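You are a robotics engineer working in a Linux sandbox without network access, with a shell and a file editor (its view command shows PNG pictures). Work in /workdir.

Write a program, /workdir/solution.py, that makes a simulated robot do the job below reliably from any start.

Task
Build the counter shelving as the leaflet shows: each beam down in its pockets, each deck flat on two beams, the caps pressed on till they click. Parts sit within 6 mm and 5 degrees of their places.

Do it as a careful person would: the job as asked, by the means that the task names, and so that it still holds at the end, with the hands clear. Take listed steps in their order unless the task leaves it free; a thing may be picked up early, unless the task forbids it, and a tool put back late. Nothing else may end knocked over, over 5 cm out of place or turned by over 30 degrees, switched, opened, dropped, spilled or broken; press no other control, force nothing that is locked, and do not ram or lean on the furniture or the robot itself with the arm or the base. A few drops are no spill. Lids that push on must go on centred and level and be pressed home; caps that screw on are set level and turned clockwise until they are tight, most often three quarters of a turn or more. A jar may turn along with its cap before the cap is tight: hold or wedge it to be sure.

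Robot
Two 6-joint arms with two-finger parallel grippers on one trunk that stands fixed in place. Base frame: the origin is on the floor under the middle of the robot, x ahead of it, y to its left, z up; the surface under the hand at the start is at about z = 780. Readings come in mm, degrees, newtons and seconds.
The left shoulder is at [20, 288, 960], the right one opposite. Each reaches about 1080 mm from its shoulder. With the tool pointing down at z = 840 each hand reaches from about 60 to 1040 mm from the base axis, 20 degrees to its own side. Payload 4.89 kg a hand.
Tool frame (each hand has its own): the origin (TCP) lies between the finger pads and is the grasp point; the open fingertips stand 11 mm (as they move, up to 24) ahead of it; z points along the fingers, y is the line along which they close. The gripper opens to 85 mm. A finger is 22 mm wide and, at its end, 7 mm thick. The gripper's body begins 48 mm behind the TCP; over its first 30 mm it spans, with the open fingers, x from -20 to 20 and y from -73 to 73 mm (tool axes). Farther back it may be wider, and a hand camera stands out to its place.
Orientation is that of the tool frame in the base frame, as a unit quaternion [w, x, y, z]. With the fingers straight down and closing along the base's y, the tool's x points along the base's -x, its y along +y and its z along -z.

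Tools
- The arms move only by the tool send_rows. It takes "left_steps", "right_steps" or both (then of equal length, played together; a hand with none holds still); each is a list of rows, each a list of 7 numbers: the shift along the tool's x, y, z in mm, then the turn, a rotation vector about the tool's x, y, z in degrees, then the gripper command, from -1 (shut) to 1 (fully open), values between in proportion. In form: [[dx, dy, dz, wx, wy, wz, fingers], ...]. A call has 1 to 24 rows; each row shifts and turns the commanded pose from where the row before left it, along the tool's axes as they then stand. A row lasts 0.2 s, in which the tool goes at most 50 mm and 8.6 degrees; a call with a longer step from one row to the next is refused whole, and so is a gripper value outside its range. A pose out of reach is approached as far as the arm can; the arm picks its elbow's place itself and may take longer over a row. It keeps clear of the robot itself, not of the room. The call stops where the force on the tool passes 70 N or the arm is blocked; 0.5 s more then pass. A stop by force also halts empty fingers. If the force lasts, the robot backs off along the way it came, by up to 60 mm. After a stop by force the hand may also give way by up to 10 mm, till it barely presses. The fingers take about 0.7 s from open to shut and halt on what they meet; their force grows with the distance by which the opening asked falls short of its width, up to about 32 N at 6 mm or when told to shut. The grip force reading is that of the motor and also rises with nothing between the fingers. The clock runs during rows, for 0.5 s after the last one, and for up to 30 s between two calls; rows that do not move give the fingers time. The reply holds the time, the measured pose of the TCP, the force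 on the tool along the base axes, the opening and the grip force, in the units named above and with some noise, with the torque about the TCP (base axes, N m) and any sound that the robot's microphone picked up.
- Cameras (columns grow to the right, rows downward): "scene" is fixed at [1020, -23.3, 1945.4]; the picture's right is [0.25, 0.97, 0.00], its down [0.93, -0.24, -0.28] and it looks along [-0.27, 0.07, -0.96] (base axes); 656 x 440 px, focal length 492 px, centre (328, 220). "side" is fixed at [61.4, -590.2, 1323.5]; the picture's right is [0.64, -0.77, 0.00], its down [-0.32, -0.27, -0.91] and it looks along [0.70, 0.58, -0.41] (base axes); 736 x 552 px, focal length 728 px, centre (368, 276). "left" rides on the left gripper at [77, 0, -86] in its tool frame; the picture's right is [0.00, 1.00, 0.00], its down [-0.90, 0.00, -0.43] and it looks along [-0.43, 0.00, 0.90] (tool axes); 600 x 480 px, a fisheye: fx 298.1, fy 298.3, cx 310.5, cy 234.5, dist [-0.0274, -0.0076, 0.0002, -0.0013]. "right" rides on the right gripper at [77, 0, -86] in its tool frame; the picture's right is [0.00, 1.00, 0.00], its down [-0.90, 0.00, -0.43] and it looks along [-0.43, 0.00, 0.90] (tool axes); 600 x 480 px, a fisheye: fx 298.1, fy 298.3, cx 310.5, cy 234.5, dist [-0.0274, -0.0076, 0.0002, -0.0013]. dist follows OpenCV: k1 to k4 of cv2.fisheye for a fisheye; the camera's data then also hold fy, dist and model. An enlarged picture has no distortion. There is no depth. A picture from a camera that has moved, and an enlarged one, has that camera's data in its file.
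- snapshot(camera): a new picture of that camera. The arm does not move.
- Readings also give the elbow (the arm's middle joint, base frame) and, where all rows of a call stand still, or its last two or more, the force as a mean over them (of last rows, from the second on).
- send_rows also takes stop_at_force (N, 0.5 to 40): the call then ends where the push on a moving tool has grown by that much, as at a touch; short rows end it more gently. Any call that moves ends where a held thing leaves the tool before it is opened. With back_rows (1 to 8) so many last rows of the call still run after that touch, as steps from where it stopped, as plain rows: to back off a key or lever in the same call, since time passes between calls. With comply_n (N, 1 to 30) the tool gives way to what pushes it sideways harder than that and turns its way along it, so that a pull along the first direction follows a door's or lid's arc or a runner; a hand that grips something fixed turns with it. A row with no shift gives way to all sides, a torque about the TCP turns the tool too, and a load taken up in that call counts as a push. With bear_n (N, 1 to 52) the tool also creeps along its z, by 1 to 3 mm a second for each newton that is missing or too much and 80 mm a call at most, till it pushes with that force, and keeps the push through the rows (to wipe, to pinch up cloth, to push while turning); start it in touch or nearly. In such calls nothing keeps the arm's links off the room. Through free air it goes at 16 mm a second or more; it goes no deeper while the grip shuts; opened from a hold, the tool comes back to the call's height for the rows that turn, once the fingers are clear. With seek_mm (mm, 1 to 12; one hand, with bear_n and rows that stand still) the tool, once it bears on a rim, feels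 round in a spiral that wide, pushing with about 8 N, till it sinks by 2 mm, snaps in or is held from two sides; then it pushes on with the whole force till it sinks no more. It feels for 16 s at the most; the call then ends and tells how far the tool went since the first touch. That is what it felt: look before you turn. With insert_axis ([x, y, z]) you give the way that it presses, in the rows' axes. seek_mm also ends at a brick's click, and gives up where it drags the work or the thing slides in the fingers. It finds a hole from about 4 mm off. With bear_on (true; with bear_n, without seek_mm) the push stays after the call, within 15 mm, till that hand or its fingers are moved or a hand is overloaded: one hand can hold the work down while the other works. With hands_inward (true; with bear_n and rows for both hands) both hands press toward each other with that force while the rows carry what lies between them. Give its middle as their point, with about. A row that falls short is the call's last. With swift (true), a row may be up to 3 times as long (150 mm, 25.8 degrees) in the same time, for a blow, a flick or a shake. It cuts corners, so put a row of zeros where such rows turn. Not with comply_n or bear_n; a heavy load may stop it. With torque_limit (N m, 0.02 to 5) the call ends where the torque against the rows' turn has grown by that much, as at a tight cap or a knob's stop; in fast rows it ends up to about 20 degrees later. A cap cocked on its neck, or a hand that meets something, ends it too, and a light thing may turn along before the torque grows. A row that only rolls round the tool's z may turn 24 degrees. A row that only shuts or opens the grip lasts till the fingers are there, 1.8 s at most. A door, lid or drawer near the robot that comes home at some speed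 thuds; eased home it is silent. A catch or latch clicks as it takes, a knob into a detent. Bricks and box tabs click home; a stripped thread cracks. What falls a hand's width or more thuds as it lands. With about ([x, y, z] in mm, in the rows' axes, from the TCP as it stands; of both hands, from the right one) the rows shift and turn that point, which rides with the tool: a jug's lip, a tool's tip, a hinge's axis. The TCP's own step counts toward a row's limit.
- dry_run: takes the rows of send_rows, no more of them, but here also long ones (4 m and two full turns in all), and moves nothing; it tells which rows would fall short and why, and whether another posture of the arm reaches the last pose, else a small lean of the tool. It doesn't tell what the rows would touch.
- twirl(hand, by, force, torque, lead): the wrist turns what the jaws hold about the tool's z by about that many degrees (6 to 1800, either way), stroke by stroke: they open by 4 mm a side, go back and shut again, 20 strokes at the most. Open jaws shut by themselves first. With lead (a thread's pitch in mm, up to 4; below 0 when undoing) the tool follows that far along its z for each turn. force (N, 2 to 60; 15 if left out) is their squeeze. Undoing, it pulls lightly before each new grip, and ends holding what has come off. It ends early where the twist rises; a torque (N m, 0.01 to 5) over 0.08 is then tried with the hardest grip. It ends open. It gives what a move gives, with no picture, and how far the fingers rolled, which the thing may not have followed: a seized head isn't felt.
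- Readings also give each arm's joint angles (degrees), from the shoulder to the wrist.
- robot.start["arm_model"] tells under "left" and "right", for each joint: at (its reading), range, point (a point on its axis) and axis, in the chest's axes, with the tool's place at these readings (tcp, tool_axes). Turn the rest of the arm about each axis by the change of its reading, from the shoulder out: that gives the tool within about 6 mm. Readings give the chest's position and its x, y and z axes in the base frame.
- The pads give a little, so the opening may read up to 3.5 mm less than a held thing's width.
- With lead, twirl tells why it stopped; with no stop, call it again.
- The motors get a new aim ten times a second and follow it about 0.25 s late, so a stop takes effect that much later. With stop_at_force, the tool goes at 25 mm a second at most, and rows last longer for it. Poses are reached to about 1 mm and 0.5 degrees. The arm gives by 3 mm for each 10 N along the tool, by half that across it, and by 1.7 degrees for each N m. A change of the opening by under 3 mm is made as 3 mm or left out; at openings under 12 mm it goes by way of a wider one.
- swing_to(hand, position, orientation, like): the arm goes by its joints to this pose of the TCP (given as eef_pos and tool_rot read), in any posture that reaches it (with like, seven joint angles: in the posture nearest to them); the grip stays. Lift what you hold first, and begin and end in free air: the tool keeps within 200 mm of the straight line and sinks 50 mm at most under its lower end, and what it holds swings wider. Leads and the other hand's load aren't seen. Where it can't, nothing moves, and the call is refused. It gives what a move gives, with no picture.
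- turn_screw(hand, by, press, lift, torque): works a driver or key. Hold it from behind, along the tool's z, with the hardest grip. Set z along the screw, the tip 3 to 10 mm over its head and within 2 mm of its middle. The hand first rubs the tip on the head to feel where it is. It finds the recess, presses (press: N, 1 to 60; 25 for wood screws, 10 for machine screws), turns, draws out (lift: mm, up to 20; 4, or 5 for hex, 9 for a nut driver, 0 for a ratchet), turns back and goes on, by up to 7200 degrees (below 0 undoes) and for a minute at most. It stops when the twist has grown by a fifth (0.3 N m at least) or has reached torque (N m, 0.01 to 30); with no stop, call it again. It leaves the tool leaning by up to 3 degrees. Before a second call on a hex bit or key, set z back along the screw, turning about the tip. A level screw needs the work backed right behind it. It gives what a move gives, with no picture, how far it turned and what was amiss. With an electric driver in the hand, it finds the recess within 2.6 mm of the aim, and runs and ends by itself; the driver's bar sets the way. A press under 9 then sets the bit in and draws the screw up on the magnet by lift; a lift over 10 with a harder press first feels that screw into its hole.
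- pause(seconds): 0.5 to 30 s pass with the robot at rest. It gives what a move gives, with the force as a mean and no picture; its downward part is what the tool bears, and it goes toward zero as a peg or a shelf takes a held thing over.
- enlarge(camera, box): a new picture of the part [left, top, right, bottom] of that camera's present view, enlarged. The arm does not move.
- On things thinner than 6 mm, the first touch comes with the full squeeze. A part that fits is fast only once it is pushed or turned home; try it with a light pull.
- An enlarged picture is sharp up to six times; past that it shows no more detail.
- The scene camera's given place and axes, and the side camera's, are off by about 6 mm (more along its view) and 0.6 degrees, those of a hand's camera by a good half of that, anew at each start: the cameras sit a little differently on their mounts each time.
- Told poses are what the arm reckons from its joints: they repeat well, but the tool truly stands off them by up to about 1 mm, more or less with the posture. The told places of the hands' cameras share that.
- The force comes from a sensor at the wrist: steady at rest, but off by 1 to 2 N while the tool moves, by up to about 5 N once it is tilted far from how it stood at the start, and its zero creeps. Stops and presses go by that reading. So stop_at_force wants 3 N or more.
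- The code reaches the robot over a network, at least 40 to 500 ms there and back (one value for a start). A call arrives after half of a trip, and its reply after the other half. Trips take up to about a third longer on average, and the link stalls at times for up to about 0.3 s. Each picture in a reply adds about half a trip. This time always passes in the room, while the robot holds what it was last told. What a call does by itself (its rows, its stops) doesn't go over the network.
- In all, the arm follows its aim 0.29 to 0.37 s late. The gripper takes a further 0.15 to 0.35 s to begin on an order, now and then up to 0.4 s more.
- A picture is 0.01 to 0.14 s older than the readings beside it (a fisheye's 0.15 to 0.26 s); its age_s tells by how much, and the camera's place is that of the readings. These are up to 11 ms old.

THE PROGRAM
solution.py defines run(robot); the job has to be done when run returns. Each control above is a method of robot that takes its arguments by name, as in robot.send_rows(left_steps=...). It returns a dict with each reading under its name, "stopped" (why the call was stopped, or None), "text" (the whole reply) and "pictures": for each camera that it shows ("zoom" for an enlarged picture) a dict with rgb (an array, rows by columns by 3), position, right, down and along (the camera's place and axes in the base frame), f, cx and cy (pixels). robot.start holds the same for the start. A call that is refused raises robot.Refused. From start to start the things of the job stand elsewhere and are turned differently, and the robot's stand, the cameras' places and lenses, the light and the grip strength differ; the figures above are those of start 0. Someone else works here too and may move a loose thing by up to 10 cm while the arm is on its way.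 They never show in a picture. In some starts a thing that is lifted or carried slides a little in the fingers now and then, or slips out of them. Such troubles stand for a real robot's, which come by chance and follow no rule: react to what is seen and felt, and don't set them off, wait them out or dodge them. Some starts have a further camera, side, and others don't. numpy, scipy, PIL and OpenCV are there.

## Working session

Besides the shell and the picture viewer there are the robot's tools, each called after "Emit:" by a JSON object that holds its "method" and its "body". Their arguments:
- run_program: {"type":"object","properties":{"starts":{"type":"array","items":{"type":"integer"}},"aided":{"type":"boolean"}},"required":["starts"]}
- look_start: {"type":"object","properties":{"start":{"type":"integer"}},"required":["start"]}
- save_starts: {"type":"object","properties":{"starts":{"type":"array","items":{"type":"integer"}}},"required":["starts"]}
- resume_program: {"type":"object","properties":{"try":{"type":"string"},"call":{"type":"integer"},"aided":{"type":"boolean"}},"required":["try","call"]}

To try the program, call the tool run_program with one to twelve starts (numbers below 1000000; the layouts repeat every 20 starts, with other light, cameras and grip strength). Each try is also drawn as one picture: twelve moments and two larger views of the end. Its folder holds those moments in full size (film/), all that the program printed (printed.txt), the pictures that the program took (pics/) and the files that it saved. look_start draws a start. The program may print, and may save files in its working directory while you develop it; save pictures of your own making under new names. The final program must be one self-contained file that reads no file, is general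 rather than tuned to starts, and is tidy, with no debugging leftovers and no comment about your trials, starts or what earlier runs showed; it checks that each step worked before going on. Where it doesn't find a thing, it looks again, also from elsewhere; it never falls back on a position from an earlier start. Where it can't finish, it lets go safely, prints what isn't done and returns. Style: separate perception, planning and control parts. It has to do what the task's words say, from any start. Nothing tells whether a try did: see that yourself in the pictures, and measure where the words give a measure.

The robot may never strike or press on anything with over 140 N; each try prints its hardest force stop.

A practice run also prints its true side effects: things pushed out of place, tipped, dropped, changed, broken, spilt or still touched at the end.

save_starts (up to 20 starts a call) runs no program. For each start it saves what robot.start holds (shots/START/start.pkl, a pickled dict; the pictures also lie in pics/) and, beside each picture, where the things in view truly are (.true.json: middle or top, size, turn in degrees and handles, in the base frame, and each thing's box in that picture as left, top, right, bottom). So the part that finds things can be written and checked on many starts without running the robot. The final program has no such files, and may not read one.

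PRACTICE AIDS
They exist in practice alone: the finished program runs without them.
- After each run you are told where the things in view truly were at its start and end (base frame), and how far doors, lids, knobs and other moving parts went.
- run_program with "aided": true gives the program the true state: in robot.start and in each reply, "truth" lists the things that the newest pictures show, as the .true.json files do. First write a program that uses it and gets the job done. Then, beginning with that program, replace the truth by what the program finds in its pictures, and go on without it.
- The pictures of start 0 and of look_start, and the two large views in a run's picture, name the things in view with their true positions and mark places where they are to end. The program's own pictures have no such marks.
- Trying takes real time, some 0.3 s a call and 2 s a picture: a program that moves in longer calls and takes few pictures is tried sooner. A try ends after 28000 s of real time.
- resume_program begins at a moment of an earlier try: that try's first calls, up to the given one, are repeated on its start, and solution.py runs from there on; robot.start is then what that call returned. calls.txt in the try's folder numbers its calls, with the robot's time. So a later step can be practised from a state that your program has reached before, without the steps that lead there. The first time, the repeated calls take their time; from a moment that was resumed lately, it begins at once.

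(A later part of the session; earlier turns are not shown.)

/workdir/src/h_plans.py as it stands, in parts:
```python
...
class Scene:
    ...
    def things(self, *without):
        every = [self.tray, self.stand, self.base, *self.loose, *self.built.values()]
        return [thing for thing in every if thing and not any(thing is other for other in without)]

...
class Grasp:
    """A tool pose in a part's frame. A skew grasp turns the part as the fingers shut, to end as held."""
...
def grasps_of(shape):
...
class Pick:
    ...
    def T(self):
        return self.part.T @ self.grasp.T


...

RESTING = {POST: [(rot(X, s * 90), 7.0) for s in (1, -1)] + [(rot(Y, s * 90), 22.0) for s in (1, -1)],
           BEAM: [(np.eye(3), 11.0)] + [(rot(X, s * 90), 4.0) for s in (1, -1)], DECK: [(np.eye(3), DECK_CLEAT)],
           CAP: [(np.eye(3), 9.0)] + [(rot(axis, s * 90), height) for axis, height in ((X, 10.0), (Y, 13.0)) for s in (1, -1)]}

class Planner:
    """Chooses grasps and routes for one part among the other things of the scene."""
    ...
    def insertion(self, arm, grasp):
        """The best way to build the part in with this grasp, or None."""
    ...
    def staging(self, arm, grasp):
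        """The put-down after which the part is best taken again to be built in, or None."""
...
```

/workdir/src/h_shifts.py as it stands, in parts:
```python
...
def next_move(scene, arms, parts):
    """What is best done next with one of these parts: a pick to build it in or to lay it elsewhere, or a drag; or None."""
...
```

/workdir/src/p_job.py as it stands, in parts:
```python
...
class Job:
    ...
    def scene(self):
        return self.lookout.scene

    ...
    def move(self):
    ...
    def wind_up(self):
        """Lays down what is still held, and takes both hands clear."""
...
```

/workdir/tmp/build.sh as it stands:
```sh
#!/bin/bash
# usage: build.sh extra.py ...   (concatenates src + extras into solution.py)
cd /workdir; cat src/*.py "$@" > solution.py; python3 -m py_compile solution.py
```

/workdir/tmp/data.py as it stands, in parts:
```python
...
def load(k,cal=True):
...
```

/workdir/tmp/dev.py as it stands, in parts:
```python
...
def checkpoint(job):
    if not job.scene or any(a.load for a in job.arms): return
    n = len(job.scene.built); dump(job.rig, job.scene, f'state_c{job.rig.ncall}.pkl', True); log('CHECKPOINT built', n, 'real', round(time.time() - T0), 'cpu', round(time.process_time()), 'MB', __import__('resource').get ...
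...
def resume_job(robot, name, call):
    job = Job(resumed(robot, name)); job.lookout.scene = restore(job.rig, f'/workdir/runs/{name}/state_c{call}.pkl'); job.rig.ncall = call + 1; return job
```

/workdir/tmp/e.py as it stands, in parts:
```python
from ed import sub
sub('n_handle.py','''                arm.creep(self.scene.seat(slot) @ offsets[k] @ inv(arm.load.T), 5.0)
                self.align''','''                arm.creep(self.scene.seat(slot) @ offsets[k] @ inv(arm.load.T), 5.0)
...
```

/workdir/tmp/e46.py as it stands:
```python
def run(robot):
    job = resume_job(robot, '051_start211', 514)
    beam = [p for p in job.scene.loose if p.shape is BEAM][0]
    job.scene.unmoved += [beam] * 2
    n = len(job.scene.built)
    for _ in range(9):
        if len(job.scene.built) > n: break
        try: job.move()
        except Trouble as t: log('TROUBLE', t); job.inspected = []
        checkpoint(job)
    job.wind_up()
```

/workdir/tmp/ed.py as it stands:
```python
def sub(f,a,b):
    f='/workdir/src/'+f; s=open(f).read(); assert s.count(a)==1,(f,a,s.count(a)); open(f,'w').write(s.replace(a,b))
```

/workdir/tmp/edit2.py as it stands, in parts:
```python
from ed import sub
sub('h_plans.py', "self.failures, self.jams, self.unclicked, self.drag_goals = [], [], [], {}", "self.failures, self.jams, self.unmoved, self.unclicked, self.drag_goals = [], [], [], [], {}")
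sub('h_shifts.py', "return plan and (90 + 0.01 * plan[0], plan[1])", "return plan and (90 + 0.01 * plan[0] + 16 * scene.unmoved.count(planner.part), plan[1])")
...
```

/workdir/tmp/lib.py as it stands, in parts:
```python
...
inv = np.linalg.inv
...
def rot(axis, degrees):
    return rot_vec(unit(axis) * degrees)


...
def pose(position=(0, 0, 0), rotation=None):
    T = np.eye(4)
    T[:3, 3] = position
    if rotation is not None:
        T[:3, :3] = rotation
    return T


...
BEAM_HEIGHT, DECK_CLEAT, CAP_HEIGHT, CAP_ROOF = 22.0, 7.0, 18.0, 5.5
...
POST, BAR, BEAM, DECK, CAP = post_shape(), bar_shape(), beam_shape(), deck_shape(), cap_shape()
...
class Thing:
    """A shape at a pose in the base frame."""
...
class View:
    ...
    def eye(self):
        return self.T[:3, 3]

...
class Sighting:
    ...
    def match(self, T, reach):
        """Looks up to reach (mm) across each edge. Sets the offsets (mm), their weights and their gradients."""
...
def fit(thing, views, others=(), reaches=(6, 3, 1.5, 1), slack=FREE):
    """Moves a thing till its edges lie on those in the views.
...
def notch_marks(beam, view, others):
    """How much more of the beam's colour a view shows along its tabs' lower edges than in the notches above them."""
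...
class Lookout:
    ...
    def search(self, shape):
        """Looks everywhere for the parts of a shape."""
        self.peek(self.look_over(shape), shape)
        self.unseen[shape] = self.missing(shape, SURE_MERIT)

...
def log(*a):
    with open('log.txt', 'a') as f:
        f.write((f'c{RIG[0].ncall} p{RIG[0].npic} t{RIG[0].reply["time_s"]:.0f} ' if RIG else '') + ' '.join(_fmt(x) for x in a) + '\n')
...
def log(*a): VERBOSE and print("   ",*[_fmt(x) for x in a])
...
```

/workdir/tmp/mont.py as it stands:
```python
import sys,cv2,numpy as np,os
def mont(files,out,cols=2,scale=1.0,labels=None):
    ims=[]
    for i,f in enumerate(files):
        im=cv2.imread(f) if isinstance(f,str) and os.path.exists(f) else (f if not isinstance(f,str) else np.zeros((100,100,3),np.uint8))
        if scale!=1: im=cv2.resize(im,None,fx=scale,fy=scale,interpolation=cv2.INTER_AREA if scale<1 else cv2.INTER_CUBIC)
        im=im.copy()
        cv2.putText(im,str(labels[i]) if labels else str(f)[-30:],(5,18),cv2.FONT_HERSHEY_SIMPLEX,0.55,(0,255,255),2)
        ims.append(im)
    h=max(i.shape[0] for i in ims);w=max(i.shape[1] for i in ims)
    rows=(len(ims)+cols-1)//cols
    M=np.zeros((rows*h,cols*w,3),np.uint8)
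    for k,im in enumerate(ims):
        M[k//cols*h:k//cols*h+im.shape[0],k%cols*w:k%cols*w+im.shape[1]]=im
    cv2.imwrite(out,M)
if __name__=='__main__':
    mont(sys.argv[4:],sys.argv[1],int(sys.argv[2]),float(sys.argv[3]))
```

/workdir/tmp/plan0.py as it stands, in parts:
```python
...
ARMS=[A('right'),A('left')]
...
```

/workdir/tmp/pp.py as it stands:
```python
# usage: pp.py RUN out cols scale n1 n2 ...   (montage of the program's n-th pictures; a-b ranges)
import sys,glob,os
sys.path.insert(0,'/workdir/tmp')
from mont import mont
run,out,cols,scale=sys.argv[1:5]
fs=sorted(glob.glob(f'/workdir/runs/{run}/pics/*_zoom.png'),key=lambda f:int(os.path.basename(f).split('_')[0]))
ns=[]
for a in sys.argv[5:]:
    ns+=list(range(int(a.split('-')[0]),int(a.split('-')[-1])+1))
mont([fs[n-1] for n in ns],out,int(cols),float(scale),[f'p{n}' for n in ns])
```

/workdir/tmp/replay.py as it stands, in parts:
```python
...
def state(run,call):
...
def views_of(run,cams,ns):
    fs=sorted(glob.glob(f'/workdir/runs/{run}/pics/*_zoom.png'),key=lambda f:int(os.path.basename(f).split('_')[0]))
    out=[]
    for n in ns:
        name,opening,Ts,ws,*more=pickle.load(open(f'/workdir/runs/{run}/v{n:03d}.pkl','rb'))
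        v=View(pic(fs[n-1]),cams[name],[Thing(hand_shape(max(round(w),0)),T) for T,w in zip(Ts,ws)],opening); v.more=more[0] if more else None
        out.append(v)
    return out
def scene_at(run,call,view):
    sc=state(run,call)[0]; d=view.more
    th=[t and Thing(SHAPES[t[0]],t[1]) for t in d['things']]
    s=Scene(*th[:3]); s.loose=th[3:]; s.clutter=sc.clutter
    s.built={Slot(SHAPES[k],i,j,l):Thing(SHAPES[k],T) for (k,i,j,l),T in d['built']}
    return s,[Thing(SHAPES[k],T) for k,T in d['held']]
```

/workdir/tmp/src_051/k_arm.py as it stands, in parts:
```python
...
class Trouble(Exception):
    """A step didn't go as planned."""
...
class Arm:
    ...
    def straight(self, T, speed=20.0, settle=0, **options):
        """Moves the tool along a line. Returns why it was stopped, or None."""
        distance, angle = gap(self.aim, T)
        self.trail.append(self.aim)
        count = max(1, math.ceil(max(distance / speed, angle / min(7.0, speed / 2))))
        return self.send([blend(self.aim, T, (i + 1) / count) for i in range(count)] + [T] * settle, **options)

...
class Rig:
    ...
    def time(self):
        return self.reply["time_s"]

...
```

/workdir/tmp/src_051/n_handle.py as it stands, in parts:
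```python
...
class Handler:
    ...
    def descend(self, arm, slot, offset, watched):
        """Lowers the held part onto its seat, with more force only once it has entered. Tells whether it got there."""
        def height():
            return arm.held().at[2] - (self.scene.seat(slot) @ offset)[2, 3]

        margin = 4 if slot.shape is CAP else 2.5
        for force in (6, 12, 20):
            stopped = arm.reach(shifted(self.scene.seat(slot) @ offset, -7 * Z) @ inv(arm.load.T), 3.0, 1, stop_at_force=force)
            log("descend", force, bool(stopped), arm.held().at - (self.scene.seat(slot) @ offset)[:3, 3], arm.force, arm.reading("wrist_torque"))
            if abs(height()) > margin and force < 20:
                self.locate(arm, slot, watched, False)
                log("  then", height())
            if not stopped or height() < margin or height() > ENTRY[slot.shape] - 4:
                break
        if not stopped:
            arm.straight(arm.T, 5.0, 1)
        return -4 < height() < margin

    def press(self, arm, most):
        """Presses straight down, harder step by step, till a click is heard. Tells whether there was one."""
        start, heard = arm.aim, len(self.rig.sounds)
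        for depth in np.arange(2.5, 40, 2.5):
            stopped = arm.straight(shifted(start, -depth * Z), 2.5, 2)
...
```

```bash
cd /workdir; grep -H "SEATED.*beam" runs/*/log.txt | python3 -c "
import sys,re
import numpy as np
zs=[]
for l in sys.stdin:
    v=[float(x) for x in re.search(r'\[(.*)\]',l).group(1).split()]
    zs.append(v[2])
    if abs(v[2])>1.5: print(l.strip()[:170])
print(len(zs),np.mean(zs),np.std(zs))
"; grep -n "def way_up" -A28 src/f_find.py; grep -n "def fit_part" -A22 src/f_find.py; grep -n "^BEAM\b\|^BEAM =\|^BEAM_" -A5 src/c_shapes.py
```

```text
runs/024_start18/log.txt:c302 p17 t605 SEATED rear beam of level 2 0.58 130.9 [-0.96 2.23 2.17 12.6 -0.14 -0.13]
runs/024_start18/log.txt:c456 p81 t944 SEATED front beam of level 3 0.64 147.4 [-0.14 3.31 1.91 20.2 -0.01 0.02]
runs/028_start111/log.txt:c212 p82 t475 SEATED rear beam of level 1 0.82 133.3 [0.01 0.32 -3.07 -0.03 -0.14 0.06]
runs/041_start127/log.txt:c681 p253 t1584 SEATED rear beam of level 3 0.44 70.5 [-0.03 0.09 3.08 0.00 -0.48 0.56]
runs/041_start127/log.txt:c688 p256 t1600 SEATED rear beam of level 3 0.23 66.9 [-0.05 0.56 -2.71 -0.00 1.05 -0.28]
runs/044_start164/log.txt:c437 p158 t877 SEATED front beam of level 2 0.57 107.4 [0.17 0.13 1.58 0.01 -0.51 -0.23]
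runs/051_start204/log.txt:c432 p156 t1002 SEATED front beam of level 2 0.56 104.9 [-0.51 -0.35 2.18 0.01 -0.12 0.01]
runs/053_start211/log.txt:c595 p27 t1230 SEATED front beam of level 3 0.81 139.4 [0.00 -0.09 -3.38 -0.02 -0.10 -0.09]
285 -0.23729824561403506 0.6047218286095866
251:def way_up(part, views, others):
252-    """Tells a part's top from its other sides, where its outline alone doesn't."""
253-    if part.shape is BEAM:
254-        tries = [fit(Thing(BEAM, part.T @ pose(rotation=rot(X, roll))), views, others, (2, 1.5, 1)) for roll in (0, 180)]
255-        return max(tries, key=lambda beam: beam.score + 0.2 * (beam.T[2, 2] > 0.9) + 0.05 * sum(notch_marks(beam, view, others) for view in views))
256-    return cap_way_up(part, views, others) if part.shape is CAP else part
257-
258-
259-def cap_way_up(cap, views, others):
260-    """Tells which of a cap's six faces is its top, and which way its long side lies."""
261-    clear = [view for view in views if view.contains(view.project(cap.corners())[0]).all()
262-             and not Solids([*others, *view.blockers]).hide(view.eye, cap.at[None] + 6 * Z).any()]
263-    tops = [rot(X, roll) for roll in (0, 90, 180, 270)] + [rot(Y, pitch) for pitch in (90, 270)]
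264-    tries = [fit(Thing(CAP, cap.T @ pose(rotation=top @ rot(Z, turn))), views, others, (5, 3, 1.5, 1)) for top in tops for turn in (0, 90)]
265-    return max(tries, key=lambda tried: tried.score + 0.04 * (tried.T[2, 2] > 0.8)
266-               + 8 * sum(cap_marks(tried, view) for view in clear) / max(len(clear), 2))
267-
268-
269-def colour_share(thing, views, others):
270-    """How much of a thing's visible body has its colour, where no other part of its kind accounts for that."""
271-    body = thing.shape.spheres[thing.shape.coloured, :3]
272-    points, shares = apply(thing.T, body[::1 + len(body) // 40]), []
273-    alike = Solids([other for other in others if other.shape is thing.shape])
274-    for view in views:
275-        uv = view.project(points)[0]
276-        shown = view.contains(uv)
277-        if shown.any():
278-            shown &= ~Solids([*others, *view.blockers]).hide(view.eye, points) & np.isinf(alike.entry(view.eye, points - view.eye, -3))
279-            colour = sample(colour_map(view, thing.shape.kind), uv)[shown]
201:def fit_part(shape, T, views, others):
202-    """Fits a part from a rough pose, trying each way up that it may lie."""
203-    if shape is POST:
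204-        bars = [fit(Thing(BAR, T @ pose(rotation=rot(Z, roll))), views, others, (10, 6, 3, 1.5)) for roll in (0, 45, 90, 135)]
205-        bars.sort(key=lambda bar: -bar.score)
206-        rolls = [bars[0].T, bars[1].T, bars[0].T @ pose(rotation=rot(Z, 90))]
207-        tries = [slid(Thing(POST, T @ pose(rotation=rot(Y, flip))), views, others, Z, np.arange(-54, 55, 2.0))
208-                 for T in rolls for flip in (0, 180)]
209-        guesses = [thing for _, thing in sorted(tries, key=lambda pair: -pair[0])[:3]]
210-        return best_fit(guesses, views, others, (4, 3, 1.5, 1))
211-    if shape is BEAM:
212-        beam = best_fit([Thing(BEAM, T @ pose(rotation=rot(X, roll))) for roll in (0, 45, 90, 135)], views, others, (7, 4, 2))
213-        tries = [slid(Thing(BEAM, beam.T @ pose(rotation=rot(X, flip))), views, others, X, np.arange(-40, 41, 2.0)) for flip in (0, 180)]
214-        return way_up(best_fit([thing for _, thing in tries], views, others, (3, 1.5, 1)), views, others)
215-    if shape is DECK:
216-        return best_fit([Thing(DECK, shifted(T, up * Z)) for up in (-6, 0, 6)], views, others, (7, 4, 2, 1))
217-    lyings = [R for lying in (np.eye(3), rot(X, 90), rot(Y, 90)) for R in turns(0, 150, 30, lying)]
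218-    cap = best_fit([Thing(CAP, pose(T[:3, 3], R)) for R in lyings], views, others, (7, 4, 2, 1))
219-    return way_up(cap, views, others)
220-
221-
222-def cap_marks(cap, view):
223-    """How clearly a view shows the seam under a cap's roof, and its dark opening, where this pose has them."""
94:BEAM_HEIGHT, DECK_CLEAT, CAP_HEIGHT, CAP_ROOF = 22.0, 7.0, 18.0, 5.5
95-
96-
97-def post_shape():
98-    """Origin in the middle, z toward the top end, x toward the pockets."""
99-    pockets = [block((10 * s, 22 * s), (-6, 6), (-67 + LEVEL_PITCH * k, -45 + LEVEL_PITCH * k))
```

```bash
cd /workdir; export OMP_NUM_THREADS=1; python3 tmp/pp.py 053_start211 tmp/o.png 3 0.9 10 11 12 13 20 27
```

```text
(no output)
```

View /workdir/tmp/o.png

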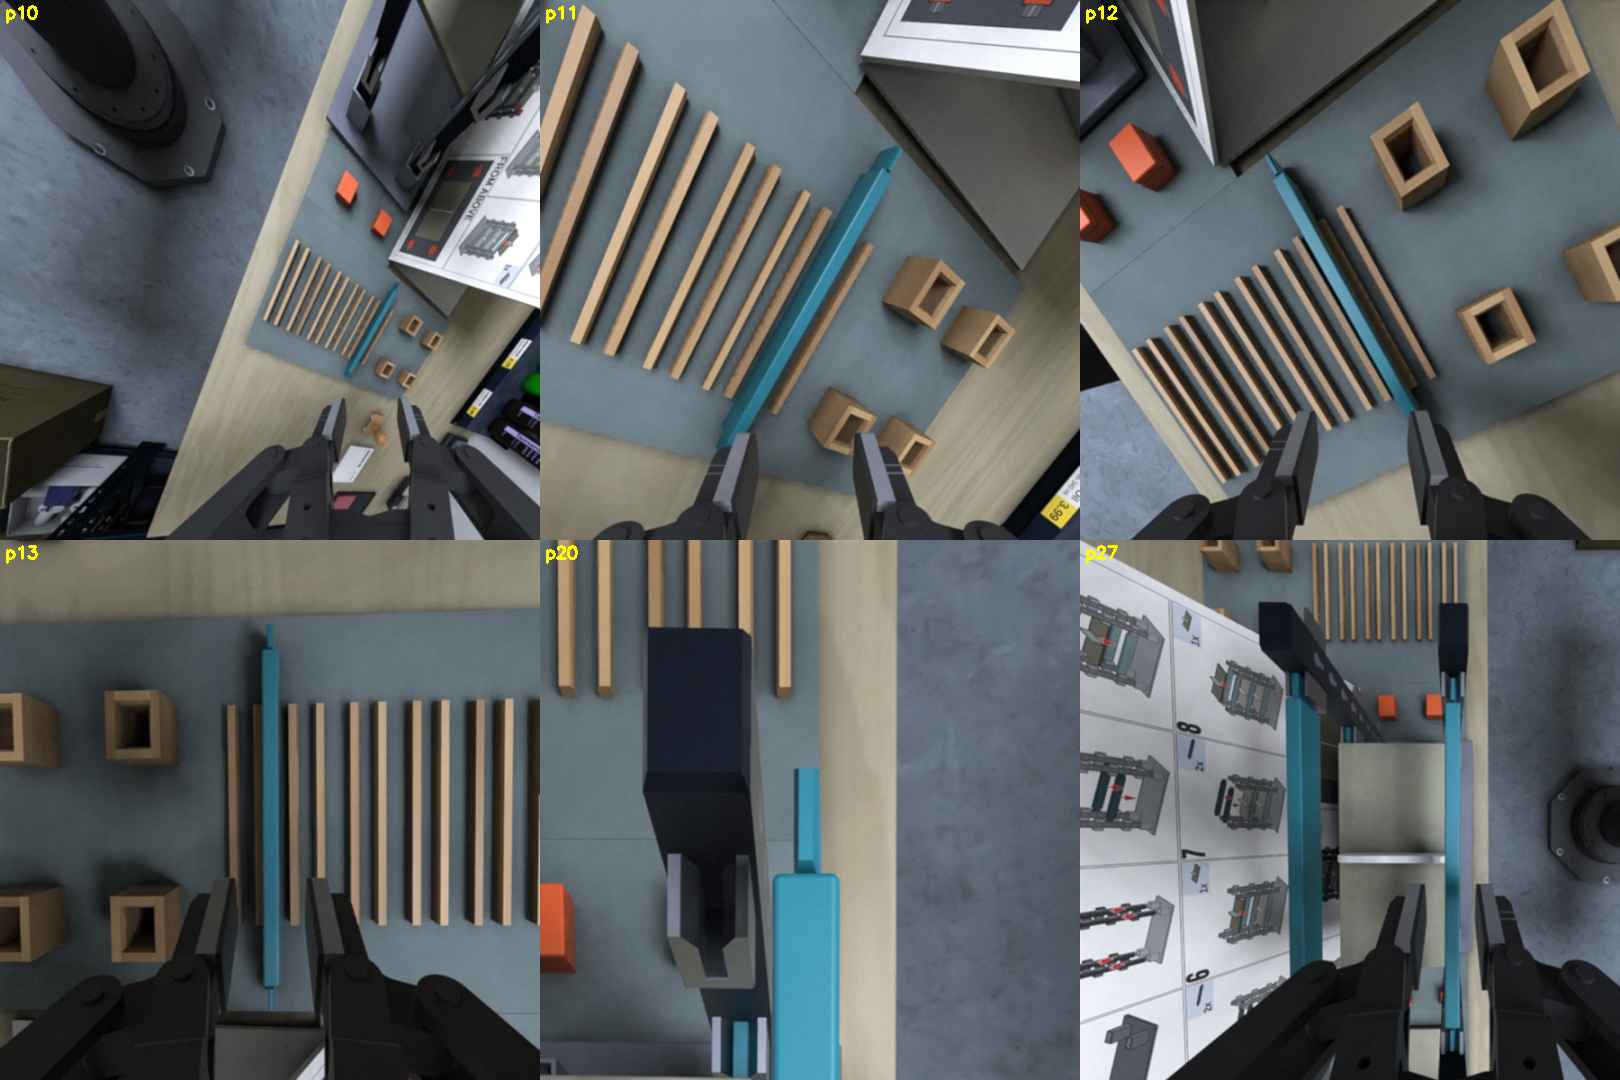

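```bash
cd /workdir; sed -n '/^def notch_marks/,/^def way_up/p' src/f_find.py; sed -n '/^def beam_shape/,/^def deck_shape/p' src/c_shapes.py; grep -n "^BEAM\|BEAM = " -A4 src/c_shapes.py | head -30; grep -H -A40 "INSERT.*beam" runs/04[4-9]*/log.txt runs/05*/log.txt | grep "descend" | python3 -c "
import sys,re
import numpy as np
zs=[float(re.search(r'\[(.*?)\]',l).group(1).split()[2]) for l in sys.stdin]
print(len(zs)); print(np.sort(zs).round(1))
"
```

```text
def notch_marks(beam, view, others):
    """How much more of the beam's colour a view shows along its tabs' lower edges than in the notches above them."""
    total, flipped = 0.0, Thing(BEAM, beam.T @ pose(rotation=rot(X, 180)))
    for end in (-92, 92):
        notch, edge = (apply(T, rod(X, 4, 2) + (end, 0, 9.7)) for T in (beam.T, flipped.T))
        points = np.vstack([notch, edge])
        uv = view.project(points)[0]
        open_behind = all(np.isinf(Solids([thing]).entry(view.eye, spot - view.eye)).all() for thing, spot in ((beam, notch), (flipped, edge)))
        if open_behind and view.contains(uv).all() and not Solids([*others, *view.blockers]).hide(view.eye, points).any():
            in_notch, on_edge = sample(colour_map(view, "beam"), uv).reshape(2, -1).mean(1)
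            total += on_edge - in_notch
    return total


def way_up(part, views, others):
def beam_shape():
    """Origin in the middle, x along the beam, z up. The end tabs taper to an edge that is flush with the underside."""
    tabs = [block((85.5 * s, 98.5 * s), (-1.5, 1.5), (-11, 8)) for s in (-1, 1)]
    shape = Shape("beam", [box(85.5, 4, (-11, 11))] + tabs, 5.0)
    shape.outline(box(85.4, 3.85, (-10.85, 10.85)), TEAL, without=(0, 1), creases=True)
    for s in (-1, 1):
        shape.outline(block((86 * s, 98.4 * s), (-1.4, 1.4), (-10.7, 8)), TEAL, 2.0, without=((1 - s) // 2,))
        for side in (-Y, Y):
            shape.patch([(x * s, 1.5 * side[1], -8.4) for x in (86, 98)], side, ANY, 2.5, closed=False)
    shape.spheres = np.vstack([fill(shape.solids[0], 4)] + [fill(t, 1.5) for t in tabs])
    return shape


def deck_shape():
94:BEAM_HEIGHT, DECK_CLEAT, CAP_HEIGHT, CAP_ROOF = 22.0, 7.0, 18.0, 5.5
95-
96-
97-def post_shape():
98-    """Origin in the middle, z toward the top end, x toward the pockets."""
87
[-3.1 -1.  -0.9 -0.8 -0.7 -0.7 -0.6 -0.6 -0.6 -0.6 -0.6 -0.6 -0.5 -0.5
 -0.5 -0.5 -0.4 -0.4 -0.4 -0.4 -0.4 -0.4 -0.4 -0.4 -0.4 -0.4 -0.3 -0.3
 -0.3 -0.3 -0.2 -0.2 -0.2 -0.2 -0.2 -0.2 -0.2 -0.1 -0.1 -0.1 -0.1 -0.1
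 -0.1 -0.1 -0.1 -0.1 -0.   0.   0.   0.1  0.1  0.1  0.1  0.2  0.2  0.2
  0.2  0.2  0.2  0.2  0.2  0.2  0.2  0.2  0.4  0.5  0.5  0.5  0.5  0.5
  0.5  0.6  0.6  0.6  0.6  0.6  0.6  0.6  0.7  0.7  0.7  0.8  0.8  1.2
  1.3  1.4  1.5]
```

```bash
cd /workdir/tmp; export OMP_NUM_THREADS=1; cat > u9.py <<'E'
from replay import *
import re
def job(run):
    out=[]
    lines=open(f'/workdir/runs/{run}/log.txt').read().split('\n')
    kind=None
    for l in lines:
        if 'INSERT' in l: kind='beam' if ' beam ' in l else None; name=l; row=[]; 
        if 'SEATED' in l and kind: out.append((name[:50],row)); kind=None
        m=re.match(r'c(\d+) p(\d+) t\d+ load (\d) (True|False)',l)
        if kind and m and m.group(4)=='True':
            c,p,n=map(int,m.groups()[:3])
            try: sc,cams=state(run,c)
            except ValueError: sc,cams=state(run,10000)
            views=views_of(run,cams,range(p-n+1,p+1))
            s,held=scene_at(run,max(c,558) if '053' in run else c,views[0])
            b=held[0]; others=s.things()
            for v in views: v.blockers=[x for x in v.blockers if x.shape is not BEAM]
            side=views[-1:]
            tries=[fit(fit(Thing(BEAM,b.T@pose(rotation=rot(X,r))),side,others,(5,3,1.5),np.array([4,4,4,1,3,1.])),side,others,(2,1.5,1),np.array([2,2,2,1,2,1.])) for r in (0,180)]
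            row.append((round(tries[0].score-tries[1].score,2),*[round(sum(notch_marks(t,v,others) for v in side),2) for t in tries]))
    return run,out
from multiprocessing import Pool
cv2.setNumThreads(1)
for run,out in Pool(2).imap(job,['053_start211','051_start211','051_start204','051_start209','051_start212','051_start219']):
    print(run)
    for n,row in out: print('  ',n,' '.join(f'({a:.2f} {b:.2f} {c:.2f})' for a,b,c in row),flush=True)
E
ls ../shots | tr '\n' ' '; time python3 u9.py
```

```text
0 1 10 1019 11 12 13 14 15 16 17 18 19 192 196 199 2 20 21 211 27 3 39 4 47 5 6 7 8 9 053_start211
   c567 p13 t1195 INSERT front beam of level 3 0.00 (0.02 0.00 0.00) (0.03 0.00 0.00) (0.03 0.00 0.00) (0.00 0.00 0.00) (0.04 0.00 0.00)
051_start211
   c213 p78 t502 INSERT rear beam of level 1 3.72 (0.05 0.00 0.00) (0.05 0.00 0.00) (-0.01 0.00 0.00) (0.00 0.00 0.00) (-0.01 0.00 0.00)
   c261 p97 t588 INSERT front beam of level 1 1.42 (0.05 0.96 -0.95) (0.04 0.96 -0.95) (0.04 0.99 -0.98) (0.02 0.10 -0.11) (0.03 0.16 -0.14)
   c340 p127 t742 INSERT rear beam of level 2 0.00 (0.10 2.00 -2.00) (-0.02 0.02 0.00) (0.06 0.61 -0.48) (0.06 1.42 -1.43)
   c383 p144 t815 INSERT front beam of level 2 0.00 (0.04 0.85 -0.82) (0.04 1.00 -1.00) (0.03 1.25 -1.24) (0.03 1.32 -0.98)
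   c462 p177 t980 INSERT rear beam of level 3 0.00 (0.08 1.00 -1.00) (0.04 0.96 -0.97) (0.06 1.98 -2.00) (0.07 1.91 -1.92)
   c694 p227 t1488 INSERT front beam of level 3 0.00 (0.02 0.66 -0.66) (0.04 0.69 -0.65) (0.02 0.00 0.00) (0.03 0.00 0.00) (0.04 0.00 0.00) (0.04 0.00 0.00)
051_start204
   c231 p75 t570 INSERT rear beam of level 1 1.13 (0.06 1.00 -1.00) (-0.02 0.00 0.00) (0.05 1.07 -0.98) (0.06 1.30 -1.20)
   c274 p92 t661 INSERT front beam of level 1 1.39 (0.04 0.95 -0.95) (0.05 0.93 -0.83) (0.01 0.04 -0.06) (0.00 0.46 -0.10) (0.01 0.27 -0.03)
   c360 p126 t863 INSERT rear beam of level 2 0.00 (0.11 2.00 -2.00) (0.01 0.00 -0.00) (0.06 0.82 -0.76) (0.07 1.62 -1.56)
   c403 p143 t956 INSERT front beam of level 2 0.00 (0.03 0.86 -0.78) (0.02 0.60 -0.87) (0.06 1.31 -1.30) (0.03 1.39 -1.43)
   c481 p176 t1123 INSERT rear beam of level 3 0.00 (0.07 1.99 -2.00) (0.09 1.97 -1.97) (0.04 0.81 -0.82) (0.06 2.00 -1.99) (0.07 1.95 -1.94)
   c528 p195 t1229 INSERT front beam of level 3 0.00 (0.06 0.93 -0.91) (0.02 0.34 -0.39) (0.05 1.30 -1.25)
051_start209
   c247 p91 t534 INSERT rear beam of level 1 0.00 (0.03 0.58 -0.52) (0.01 0.24 -0.25) (0.04 1.36 -1.19) (0.05 1.71 -1.62)
   c292 p108 t622 INSERT front beam of level 1 1.23 (0.04 0.79 -0.77) (0.04 0.86 -0.84) (0.03 0.90 -0.62) (-0.01 0.03 -0.03) (0.03 0.01 -0.04)
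   c373 p140 t787 INSERT rear beam of level 2 0.00 (0.10 2.00 -2.00) (0.00 0.00 0.00) (0.04 0.59 -0.76) (0.06 1.27 -1.18)
   c416 p157 t869 INSERT front beam of level 2 0.00 (0.06 0.93 -0.95) (0.04 0.79 -0.73) (0.03 1.70 -1.73) (0.04 0.75 -0.75)
   c513 p195 t1064 INSERT rear beam of level 3 0.00 (0.07 1.00 -1.00) (0.06 1.00 -1.00) (0.02 0.90 -1.01) (0.06 2.00 -1.98) (0.06 1.96 -1.96)
   c558 p214 t1150 INSERT front beam of level 3 0.00 (0.05 1.99 -1.99) (-0.02 0.61 -0.58) (-0.03 1.19 -1.16) (0.05 1.33 -1.63)
051_start212
   c207 p75 t480 INSERT rear beam of level 1 1.45 (0.04 0.59 -0.58) (0.00 1.00 -0.91) (0.03 1.03 -1.01) (0.04 1.24 -1.20)
   c251 p92 t566 INSERT front beam of level 1 0.90 (0.05 0.79 -0.76) (0.03 0.57 -0.57) (0.02 0.19 -0.15) (0.05 0.08 -0.11)
   c325 p120 t722 INSERT rear beam of level 2 0.00 (0.07 0.91 -0.93) (0.07 0.95 -0.94) (0.02 0.68 -0.63) (0.05 1.39 -1.39) (0.07 1.60 -1.46)
   c370 p139 t802 INSERT front beam of level 2 0.00 (0.07 0.83 -0.86) (0.03 0.94 -0.92) (0.06 1.58 -1.45) (0.06 0.66 -0.64)
   c442 p167 t955 INSERT rear beam of level 3 0.00 (0.06 2.00 -2.00) (0.05 0.80 -0.73) (0.06 1.95 -1.95) (0.13 2.00 -2.00)
   c484 p184 t1042 INSERT front beam of level 3 0.00 (0.06 0.00 0.00) (0.05 0.99 -0.99) (0.03 1.00 -1.00) (0.04 1.00 -1.00)
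051_start219
   c328 p114 t883 INSERT rear beam of level 1 1.38 (0.05 1.00 -1.00) (-0.01 0.00 0.00) (-0.02 0.00 0.00) (0.08 1.41 -1.21) (0.05 1.77 -1.43)
   c376 p134 t978 INSERT front beam of level 1 1.57 (0.05 0.88 -0.86) (0.05 0.97 -0.96) (0.03 0.93 -0.91) (0.05 0.75 -0.70) (0.04 0.44 -0.36)
   c456 p166 t1150 INSERT rear beam of level 2 0.00 (0.06 0.88 -0.88) (0.06 0.91 -0.93) (0.02 0.00 0.00) (0.01 1.51 -1.46) (0.07 1.76 -1.72)
   c503 p185 t1248 INSERT front beam of level 2 0.00 (0.07 0.00 0.00) (0.03 0.99 -0.97) (0.05 0.57 -0.61) (0.05 0.34 -0.43)
   c580 p216 t1391 INSERT rear beam of level 3 0.00 (0.05 1.60 -1.53) (0.06 0.97 -0.96) (0.04 1.97 -1.98) (0.04 1.16 -1.19) (0.05 1.10 -1.12)
   c649 p245 t1523 INSERT front beam of level 3 0.00 (0.01 0.00 0.00) (-0.01 0.00 0.00) (0.02 0.00 0.00) (0.02 0.00 0.00) (0.03 0.00 0.00) (0.03 0.00 0.00) (-0.03 0.00 0.00) (0.03 0.00 0.00) (0.05 0.00 0.00)
real	0m33.868s
user	0m52.264s
sys	0m2.494s
```

```bash
cd /workdir/tmp; export OMP_NUM_THREADS=1; cat > edit3.py <<'E'
from ed import sub
sub('h_plans.py', '''           BEAM: [(np.eye(3), 11.0)] + [(rot(X, s * 90), 4.0) for s in (1, -1)], DECK: [(np.eye(3), DECK_CLEAT)],
''', '''           BEAM: [(np.eye(3), 11.0)] + [(rot(X, s * roll), height) for roll, height in ((90, 4.0), (148, 11.5)) for s in (1, -1)],
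           DECK: [(np.eye(3), DECK_CLEAT)],
''')
sub('h_plans.py', '''RESTING = {POST''', '''# The ways in which a part may be laid down, and its height then. A beam that is held upside down is let fall on its side.
RESTING = {POST''')
sub('n_handle.py', '''        margin = 4 if slot.shape is CAP else 2.5
''', '''        margin, deepest = {CAP: (4, -4), BEAM: (2.5, -1.8)}.get(slot.shape, (2.5, -2.5))
''')
sub('n_handle.py', '''            if abs(height()) > margin and force < 20:
''', '''            if not deepest < height() < margin and force < 20:
''')
sub('n_handle.py', '''            arm.straight(arm.T, 5.0, 1)
        return -4 < height() < margin
''', '''            arm.straight(arm.T, 5.0, 1)
        elif slot.shape is BEAM and -5 < height() < deepest:
            # The notches over a beam's tabs let it sink deeper when it is the wrong way up.
            arm.load.T = arm.load.T @ pose(rotation=rot(X, 180))
            raise Trouble(f"the {slot} is upside down")
        return -4 < height() < margin
''')
E
python3 edit3.py; cat > u10.py <<'E'
from replay import *
sc,cams=state('053_start211',548)
b=[p for p in sc.loose if p.shape is BEAM][0]
for x in (765.6,747,714,648):
    b.T=pose((x,-278.9,799),rot(Z,90)@rot(X,180))
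    t0=time.time(); m=next_move(sc,ARMS,[b])
    print(m and (type(m).__name__,m.arm.side,round(m.cost,1),*( [vec(m.end),m.pressed] if isinstance(m,Drag) else [vec(m.grasp.T),vec(m.T),m.opening,[(P-m.T)[:3,3] for P in m.lifts]])),round(time.time()-t0,1))
sc.loose.remove(b)
for g in grasps_of(BEAM):
    if g.width==8 and g.T[2,2]<0 and g.spot[0] in(0,) and g.T[1,1]>0:
        held=g.held@pose(rotation=rot(X,180))
        part=Thing(BEAM,pose((616,50,1100),rot(Z,90)@rot(X,180))); t0=time.time()
        pl=Planner(sc,part,ARMS); gr=Grasp(inv(held),9,0.,None)
        for arm in ARMS[:1]:
            st=pl.staging(arm,gr)
            print(vec(g.T),pl.insertion(arm,gr),st and vec(st.poses[-1]),st and (st.poses[-1]@gr.T)[:3,2],round(time.time()-t0,1))
E
python3 u10.py; sed -n '/def retrace/,/def /p' ../src/k_arm.py
```

```text
('Pick', 'right', np.float64(58.0), array([ -9.98,   0.  , -25.89,   0.  ,  24.  ,   0.  ]), array([ 765.6 , -288.88,  824.89, -114.04, -114.04,  -24.24]), 24, [array([ 0.,  0., 60.])]) 1.7
('Pick', 'right', np.float64(58.0), array([ -9.98,   0.  , -25.89,   0.  ,  24.  ,   0.  ]), array([ 747.  , -288.88,  824.89, -114.04, -114.04,  -24.24]), 24, [array([ 0.,  0., 60.])]) 1.8
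('Pick', 'right', np.float64(58.0), array([ -9.98,   0.  , -25.89,   0.  ,  24.  ,   0.  ]), array([ 714.  , -288.88,  824.89, -114.04, -114.04,  -24.24]), 24, [array([ 0.,  0., 60.])]) 1.8
('Pick', 'right', np.float64(58.0), array([ -9.98,   0.  , -25.89,   0.  ,  24.  ,   0.  ]), array([ 648.  , -288.88,  824.89, -114.04, -114.04,  -24.24]), 24, [array([ 0.,  0., 60.])]) 1.8
[-15.77   0.    24.87   0.   140.     0.  ] None [ 695.   -426.67  791.5   148.      0.      0.  ] [ 0.64 -0.41 -0.65] 7.1
[ -9.98   0.    25.89   0.   156.     0.  ] None [ 695.   -426.67  791.5   148.      0.      0.  ] [ 0.41 -0.48 -0.77] 6.8
[ -5.1    0.    25.29   0.   168.     0.  ] None [ 695.   -426.67  791.5   148.      0.      0.  ] [ 0.21 -0.52 -0.83] 6.5
[  0.     0.    23.53   0.   180.     0.  ] None [ 695.   -426.67  791.5   148.      0.      0.  ] [ 0.   -0.53 -0.85] 6.6
[   5.1     0.     25.29   -0.   -168.     -0.  ] None [ 695.   -426.67  791.5   148.      0.      0.  ] [-0.21 -0.52 -0.83] 6.5
[   9.98    0.     25.89   -0.   -156.     -0.  ] None [ 695.   -426.67  791.5   148.      0.      0.  ] [-0.41 -0.48 -0.77] 6.7
[  15.77    0.     24.87   -0.   -140.     -0.  ] None [ 695.   -426.67  791.5   148.      0.      0.  ] [-0.64 -0.41 -0.65] 6.4
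[-15.77   0.    18.87   0.   140.     0.  ] None [ 695.   -426.67  797.5   148.      0.      0.  ] [ 0.64 -0.41 -0.65] 1.1
[ -9.98   0.    19.89   0.   156.     0.  ] None [ 695.   -426.67  797.5   148.      0.      0.  ] [ 0.41 -0.48 -0.77] 1.1
[ -5.1    0.    19.29   0.   168.     0.  ] None [ 695.   -426.67  797.5   148.      0.      0.  ] [ 0.21 -0.52 -0.83] 1.1
[  0.     0.    17.53   0.   180.     0.  ] None [ 695.   -426.67  797.5   148.      0.      0.  ] [ 0.   -0.53 -0.85] 1.1
[   5.1     0.     19.29   -0.   -168.     -0.  ] None [ 695.   -426.67  797.5   148.      0.      0.  ] [-0.21 -0.52 -0.83] 1.1
[   9.98    0.     19.89   -0.   -156.     -0.  ] None [ 695.   -426.67  797.5   148.      0.      0.  ] [-0.41 -0.48 -0.77] 1.1
[  15.77    0.     18.87   -0.   -140.     -0.  ] None [ 695.   -426.67  797.5   148.      0.      0.  ] [-0.64 -0.41 -0.65] 1.2
    def retrace(self, mark=0):
        """Goes back along its straight moves, to where it stood when it had made so many of them."""
        for T in self.trail[mark:][::-1]:
            if gap(self.aim, T)[0] > 3:
                self.straight(T, 5.0, stop_at_force=12)
        del self.trail[mark:]

    def rest(self, rows=3):
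```

```bash
cd /workdir; sed -i 's/range(9)/range(14)/' tmp/e46.py; tmp/build.sh tmp/dev.py tmp/e46.py
```

```text
(no output)
```

Emit:
{"method": "resume_program", "body": {"try": "051_start211", "call": 514}}

```text
start 211: the program ran to its end; ended at 1234 s after 76 calls; force stops 0; side effects: none; picture: runs/054_start211/film.png
truly, at the start (base frame, mm): shelving post middle [735.0, -232.0, 821.0], turned 93.0 degrees; shelving post middle [998.0, -196.0, 787.0], turned 19.0 degrees; shelving post middle [951.0, -247.0, 905.0], turned 103.0 degrees; shelving post middle [925.0, -378.0, 795.0], turned -96.0 degrees; shelving beam middle [768.0, -277.0, 798.0], turned -90.0 degrees; shelving beam middle [747.0, -279.0, 799.0], turned -90.0 degrees; shelving beam middle [714.0, -280.0, 799.0], turned -90.0 degrees; shelving beam middle [681.0, -280.0, 799.0], turned -90.0 degrees; shelving beam middle [648.0, -280.0, 799.0], turned -90.0 degrees; shelving beam middle [571.0, -274.0, 786.0], turned -81.0 degrees; shelving deck middle [649.0, 374.0, 806.0], turned -90.0 degrees; shelving deck middle [759.0, 375.0, 806.0], turned -89.0 degrees; shelving deck middle [947.0, 408.0, 803.0], turned -151.0 degrees; post cap middle [621.0, 249.0, 797.0], turned -87.0 degrees; post cap middle [685.0, 249.0, 797.0], turned 15.0 degrees; post cap middle [636.0, -132.0, 797.0], turned -90.0 degrees
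truly, at the end (base frame, mm): shelving post middle [695.0, -61.0, 921.0], turned -91.0 degrees; shelving post middle [615.0, -61.0, 921.0], turned -91.0 degrees; shelving post middle [697.0, 158.0, 921.0], turned 90.0 degrees; shelving post middle [617.0, 159.0, 921.0], turned 89.0 degrees; shelving beam middle [616.0, 49.0, 1019.0], turned 90.0 degrees; shelving beam middle [696.0, 48.0, 1019.0], turned 89.0 degrees; shelving beam middle [616.0, 49.0, 944.0], turned -91.0 degrees; shelving beam middle [696.0, 48.0, 944.0], turned -91.0 degrees; shelving beam middle [616.0, 49.0, 869.0], turned 89.0 degrees; shelving beam middle [696.0, 49.0, 869.0], turned 89.0 degrees; shelving deck middle [649.0, 374.0, 806.0], turned -90.0 degrees; shelving deck middle [657.0, 48.0, 967.0], turned -91.0 degrees; shelving deck middle [656.0, 49.0, 892.0], turned -91.0 degrees; post cap middle [621.0, 249.0, 797.0], turned -87.0 degrees; post cap middle [685.0, 249.0, 797.0], turned 15.0 degrees; post cap middle [636.0, -132.0, 797.0], turned -90.0 degrees
```

```bash
cd /workdir; cut -c1-200 runs/054_start211/log.txt | grep -v "  post\|shelving"
```

```text
c519 p2 t1094 inspect beam [767.2 -277.8 797.8] [0.70 0.69 0.67] [[1.66 1.10] [1.66 1.10] [1.67 1.09]]
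c519 p2 t1094 MOVE Drag beam [767.3 -278.1 796.2 -91.9 -91.8 51.8] right 122.2 [702.2 -438.6 796.2 -103.9 -72.1 40.8] True [762.8 -337.0 826.0]
c526 p3 t1112 touch True [-0.13 0.53 -0.67] [0.60 -0.30 0.20]
c527 p3 t1114   drag 0 [-0.03 0.73 -0.97] [-1.60 -1.40 9.10]
c528 p3 t1116   drag 1 [-6.93 -12.4 -4.47] [0.70 0.20 -0.50]
c529 p3 t1118   drag 2 [-14.5 -26.1 -7.17] [0.50 -0.10 0.10]
c530 p3 t1120   drag 3 [-22.0 -38.6 -9.37] [0.60 0.30 0.30]
c536 p5 t1129 inspect beam [756.5 -304.9 796.2] [0.06 -0.01 0.29 0.71] [[1.75 3.07] [9.69 12.9] [22.7 72.9] [29.2 5.93]]
c536 p5 t1129 CHECKPOINT built 11 real 69 cpu 18 MB 188
c536 p5 t1129 MOVE Drag beam [767.2 -277.8 797.6 -95.0 -95.1 48.2] right 138.2 [702.1 -438.3 797.6 -107.7 -74.9 38.0] True [769.7 -336.0 827.4]
c543 p6 t1146 touch True [0.01 -0.03 2.83] [-0.40 0.70 0.30]
c544 p6 t1147   drag 0 [-0.09 -0.13 -0.57] [-0.70 0.30 1.50]
c545 p6 t1149   drag 1 [-7.49 -13.0 -3.07] [-0.30 0.30 1.80]
c546 p6 t1151   drag 2 [-15.7 -25.5 -5.67] [-0.20 0.00 0.00]
c547 p6 t1153   drag 3 [-22.7 -38.2 -8.97] [0.30 0.50 -0.70]
c553 p8 t1162 inspect beam [756.4 -304.5 797.6] [0.11 0.09 -0.03 0.68] [[3.15 6.11] [7.24 8.13] [27.4 131.7] [29.6 18.7]]
c553 p8 t1162 CHECKPOINT built 11 real 113 cpu 24 MB 188
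c553 p8 t1162 MOVE Pick beam [768.9 -277.7 799.2 -82.6 -80.8 58.1] right -0.18 [75.1 -23.6 0.00 -89.6 -9.42 9.42]
c558 p9 t1178 glance 0.82 69.7 [-0.24 -0.29 -0.56] 0.10
c560 p9 t1182 approach None [0.21 0.01 -0.46 -0.09 -0.08 0.02] [0.00 0.20 -0.10]
c561 p9 t1184 shut 22.0 22 [-0.10 0.60 -0.10] 36.3
c562 p9 t1187 lifted 22.0 [0.00 -0.40 -1.50]
c563 p10 t1187 load 1 False 0.77 43.8 [-0.31 0.29 0.10 0.00 -0.21 -0.00]
c563 p10 t1187 INSERT front beam of level 3 0.00
c566 p10 t1200 watched True [-243.4 127.4 175.7]
c568 p12 t1200 load 2 True 0.72 112.3 [0.32 -0.02 -0.75 0.31 -0.03 -0.21]
c568 p12 t1200 align [0.41 1.58 0.43] 0.78 False
c573 p15 t1206 load 3 True 0.72 137.0 [-0.37 0.11 0.21 0.30 -0.09 0.36]
c573 p15 t1206 align [-0.97 0.34 0.60] 0.36 False
c581 p18 t1214 load 3 True 0.60 109.7 [-0.04 0.87 0.24 0.20 0.11 -0.46]
c581 p18 t1214 align [0.23 -0.44 -0.50] 0.73 False
c583 p18 t1220 descend 6 True [-0.10 -0.10 -0.02] [1.10 1.00 0.50] [-0.14 -0.10 -0.05]
c587 p20 t1224 SEATED front beam of level 3 0.81 147.5 [-0.05 -0.33 -0.06 0.04 0.07 -0.02]
c587 p20 t1224 CHECKPOINT built 12 real 192 cpu 27 MB 188
```

```bash
cd /workdir; cat > tmp/e47.py <<'E'
def run(robot):
    job = resume_job(robot, '051_start211', 514)
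    beam = [p for p in job.scene.loose if p.shape is BEAM][0]
    job.scene.unmoved += [beam] * 5
    n = len(job.scene.built)
    for _ in range(14):
        if len(job.scene.built) > n: break
        try: job.move()
        except Trouble as t: log('TROUBLE', t); job.inspected = []
        checkpoint(job)
    job.wind_up()
E
tmp/build.sh tmp/dev.py tmp/e47.py
```

```text
(no output)
```

Emit:
{"method": "resume_program", "body": {"try": "051_start211", "call": 514}}

```text
start 211: the program ran to its end; ended at 1448 s after 178 calls; force stops 0; side effects: none; picture: runs/055_start211/film.png
truly, at the start (base frame, mm): shelving post middle [735.0, -232.0, 821.0], turned 93.0 degrees; shelving post middle [998.0, -196.0, 787.0], turned 19.0 degrees; shelving post middle [951.0, -247.0, 905.0], turned 103.0 degrees; shelving post middle [925.0, -378.0, 795.0], turned -96.0 degrees; shelving beam middle [768.0, -277.0, 798.0], turned -90.0 degrees; shelving beam middle [747.0, -279.0, 799.0], turned -90.0 degrees; shelving beam middle [714.0, -280.0, 799.0], turned -90.0 degrees; shelving beam middle [681.0, -280.0, 799.0], turned -90.0 degrees; shelving beam middle [648.0, -280.0, 799.0], turned -90.0 degrees; shelving beam middle [571.0, -274.0, 786.0], turned -81.0 degrees; shelving deck middle [649.0, 374.0, 806.0], turned -90.0 degrees; shelving deck middle [759.0, 375.0, 806.0], turned -89.0 degrees; shelving deck middle [947.0, 408.0, 803.0], turned -151.0 degrees; post cap middle [621.0, 249.0, 797.0], turned -87.0 degrees; post cap middle [685.0, 249.0, 797.0], turned 15.0 degrees; post cap middle [636.0, -132.0, 797.0], turned -90.0 degrees
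truly, at the end (base frame, mm): shelving post middle [695.0, -61.0, 921.0], turned -91.0 degrees; shelving post middle [615.0, -61.0, 921.0], turned -91.0 degrees; shelving post middle [697.0, 158.0, 921.0], turned 90.0 degrees; shelving post middle [617.0, 159.0, 921.0], turned 89.0 degrees; shelving beam middle [615.0, 49.0, 1019.0], turned -91.0 degrees; shelving beam middle [696.0, 48.0, 1019.0], turned 89.0 degrees; shelving beam middle [616.0, 50.0, 944.0], turned -91.0 degrees; shelving beam middle [696.0, 48.0, 944.0], turned -91.0 degrees; shelving beam middle [616.0, 49.0, 869.0], turned 89.0 degrees; shelving beam middle [696.0, 49.0, 869.0], turned 89.0 degrees; shelving deck middle [649.0, 374.0, 806.0], turned -90.0 degrees; shelving deck middle [657.0, 48.0, 967.0], turned -91.0 degrees; shelving deck middle [656.0, 49.0, 892.0], turned -91.0 degrees; post cap middle [621.0, 249.0, 797.0], turned -87.0 degrees; post cap middle [685.0, 249.0, 797.0], turned 15.0 degrees; post cap middle [636.0, -132.0, 797.0], turned -90.0 degrees
```

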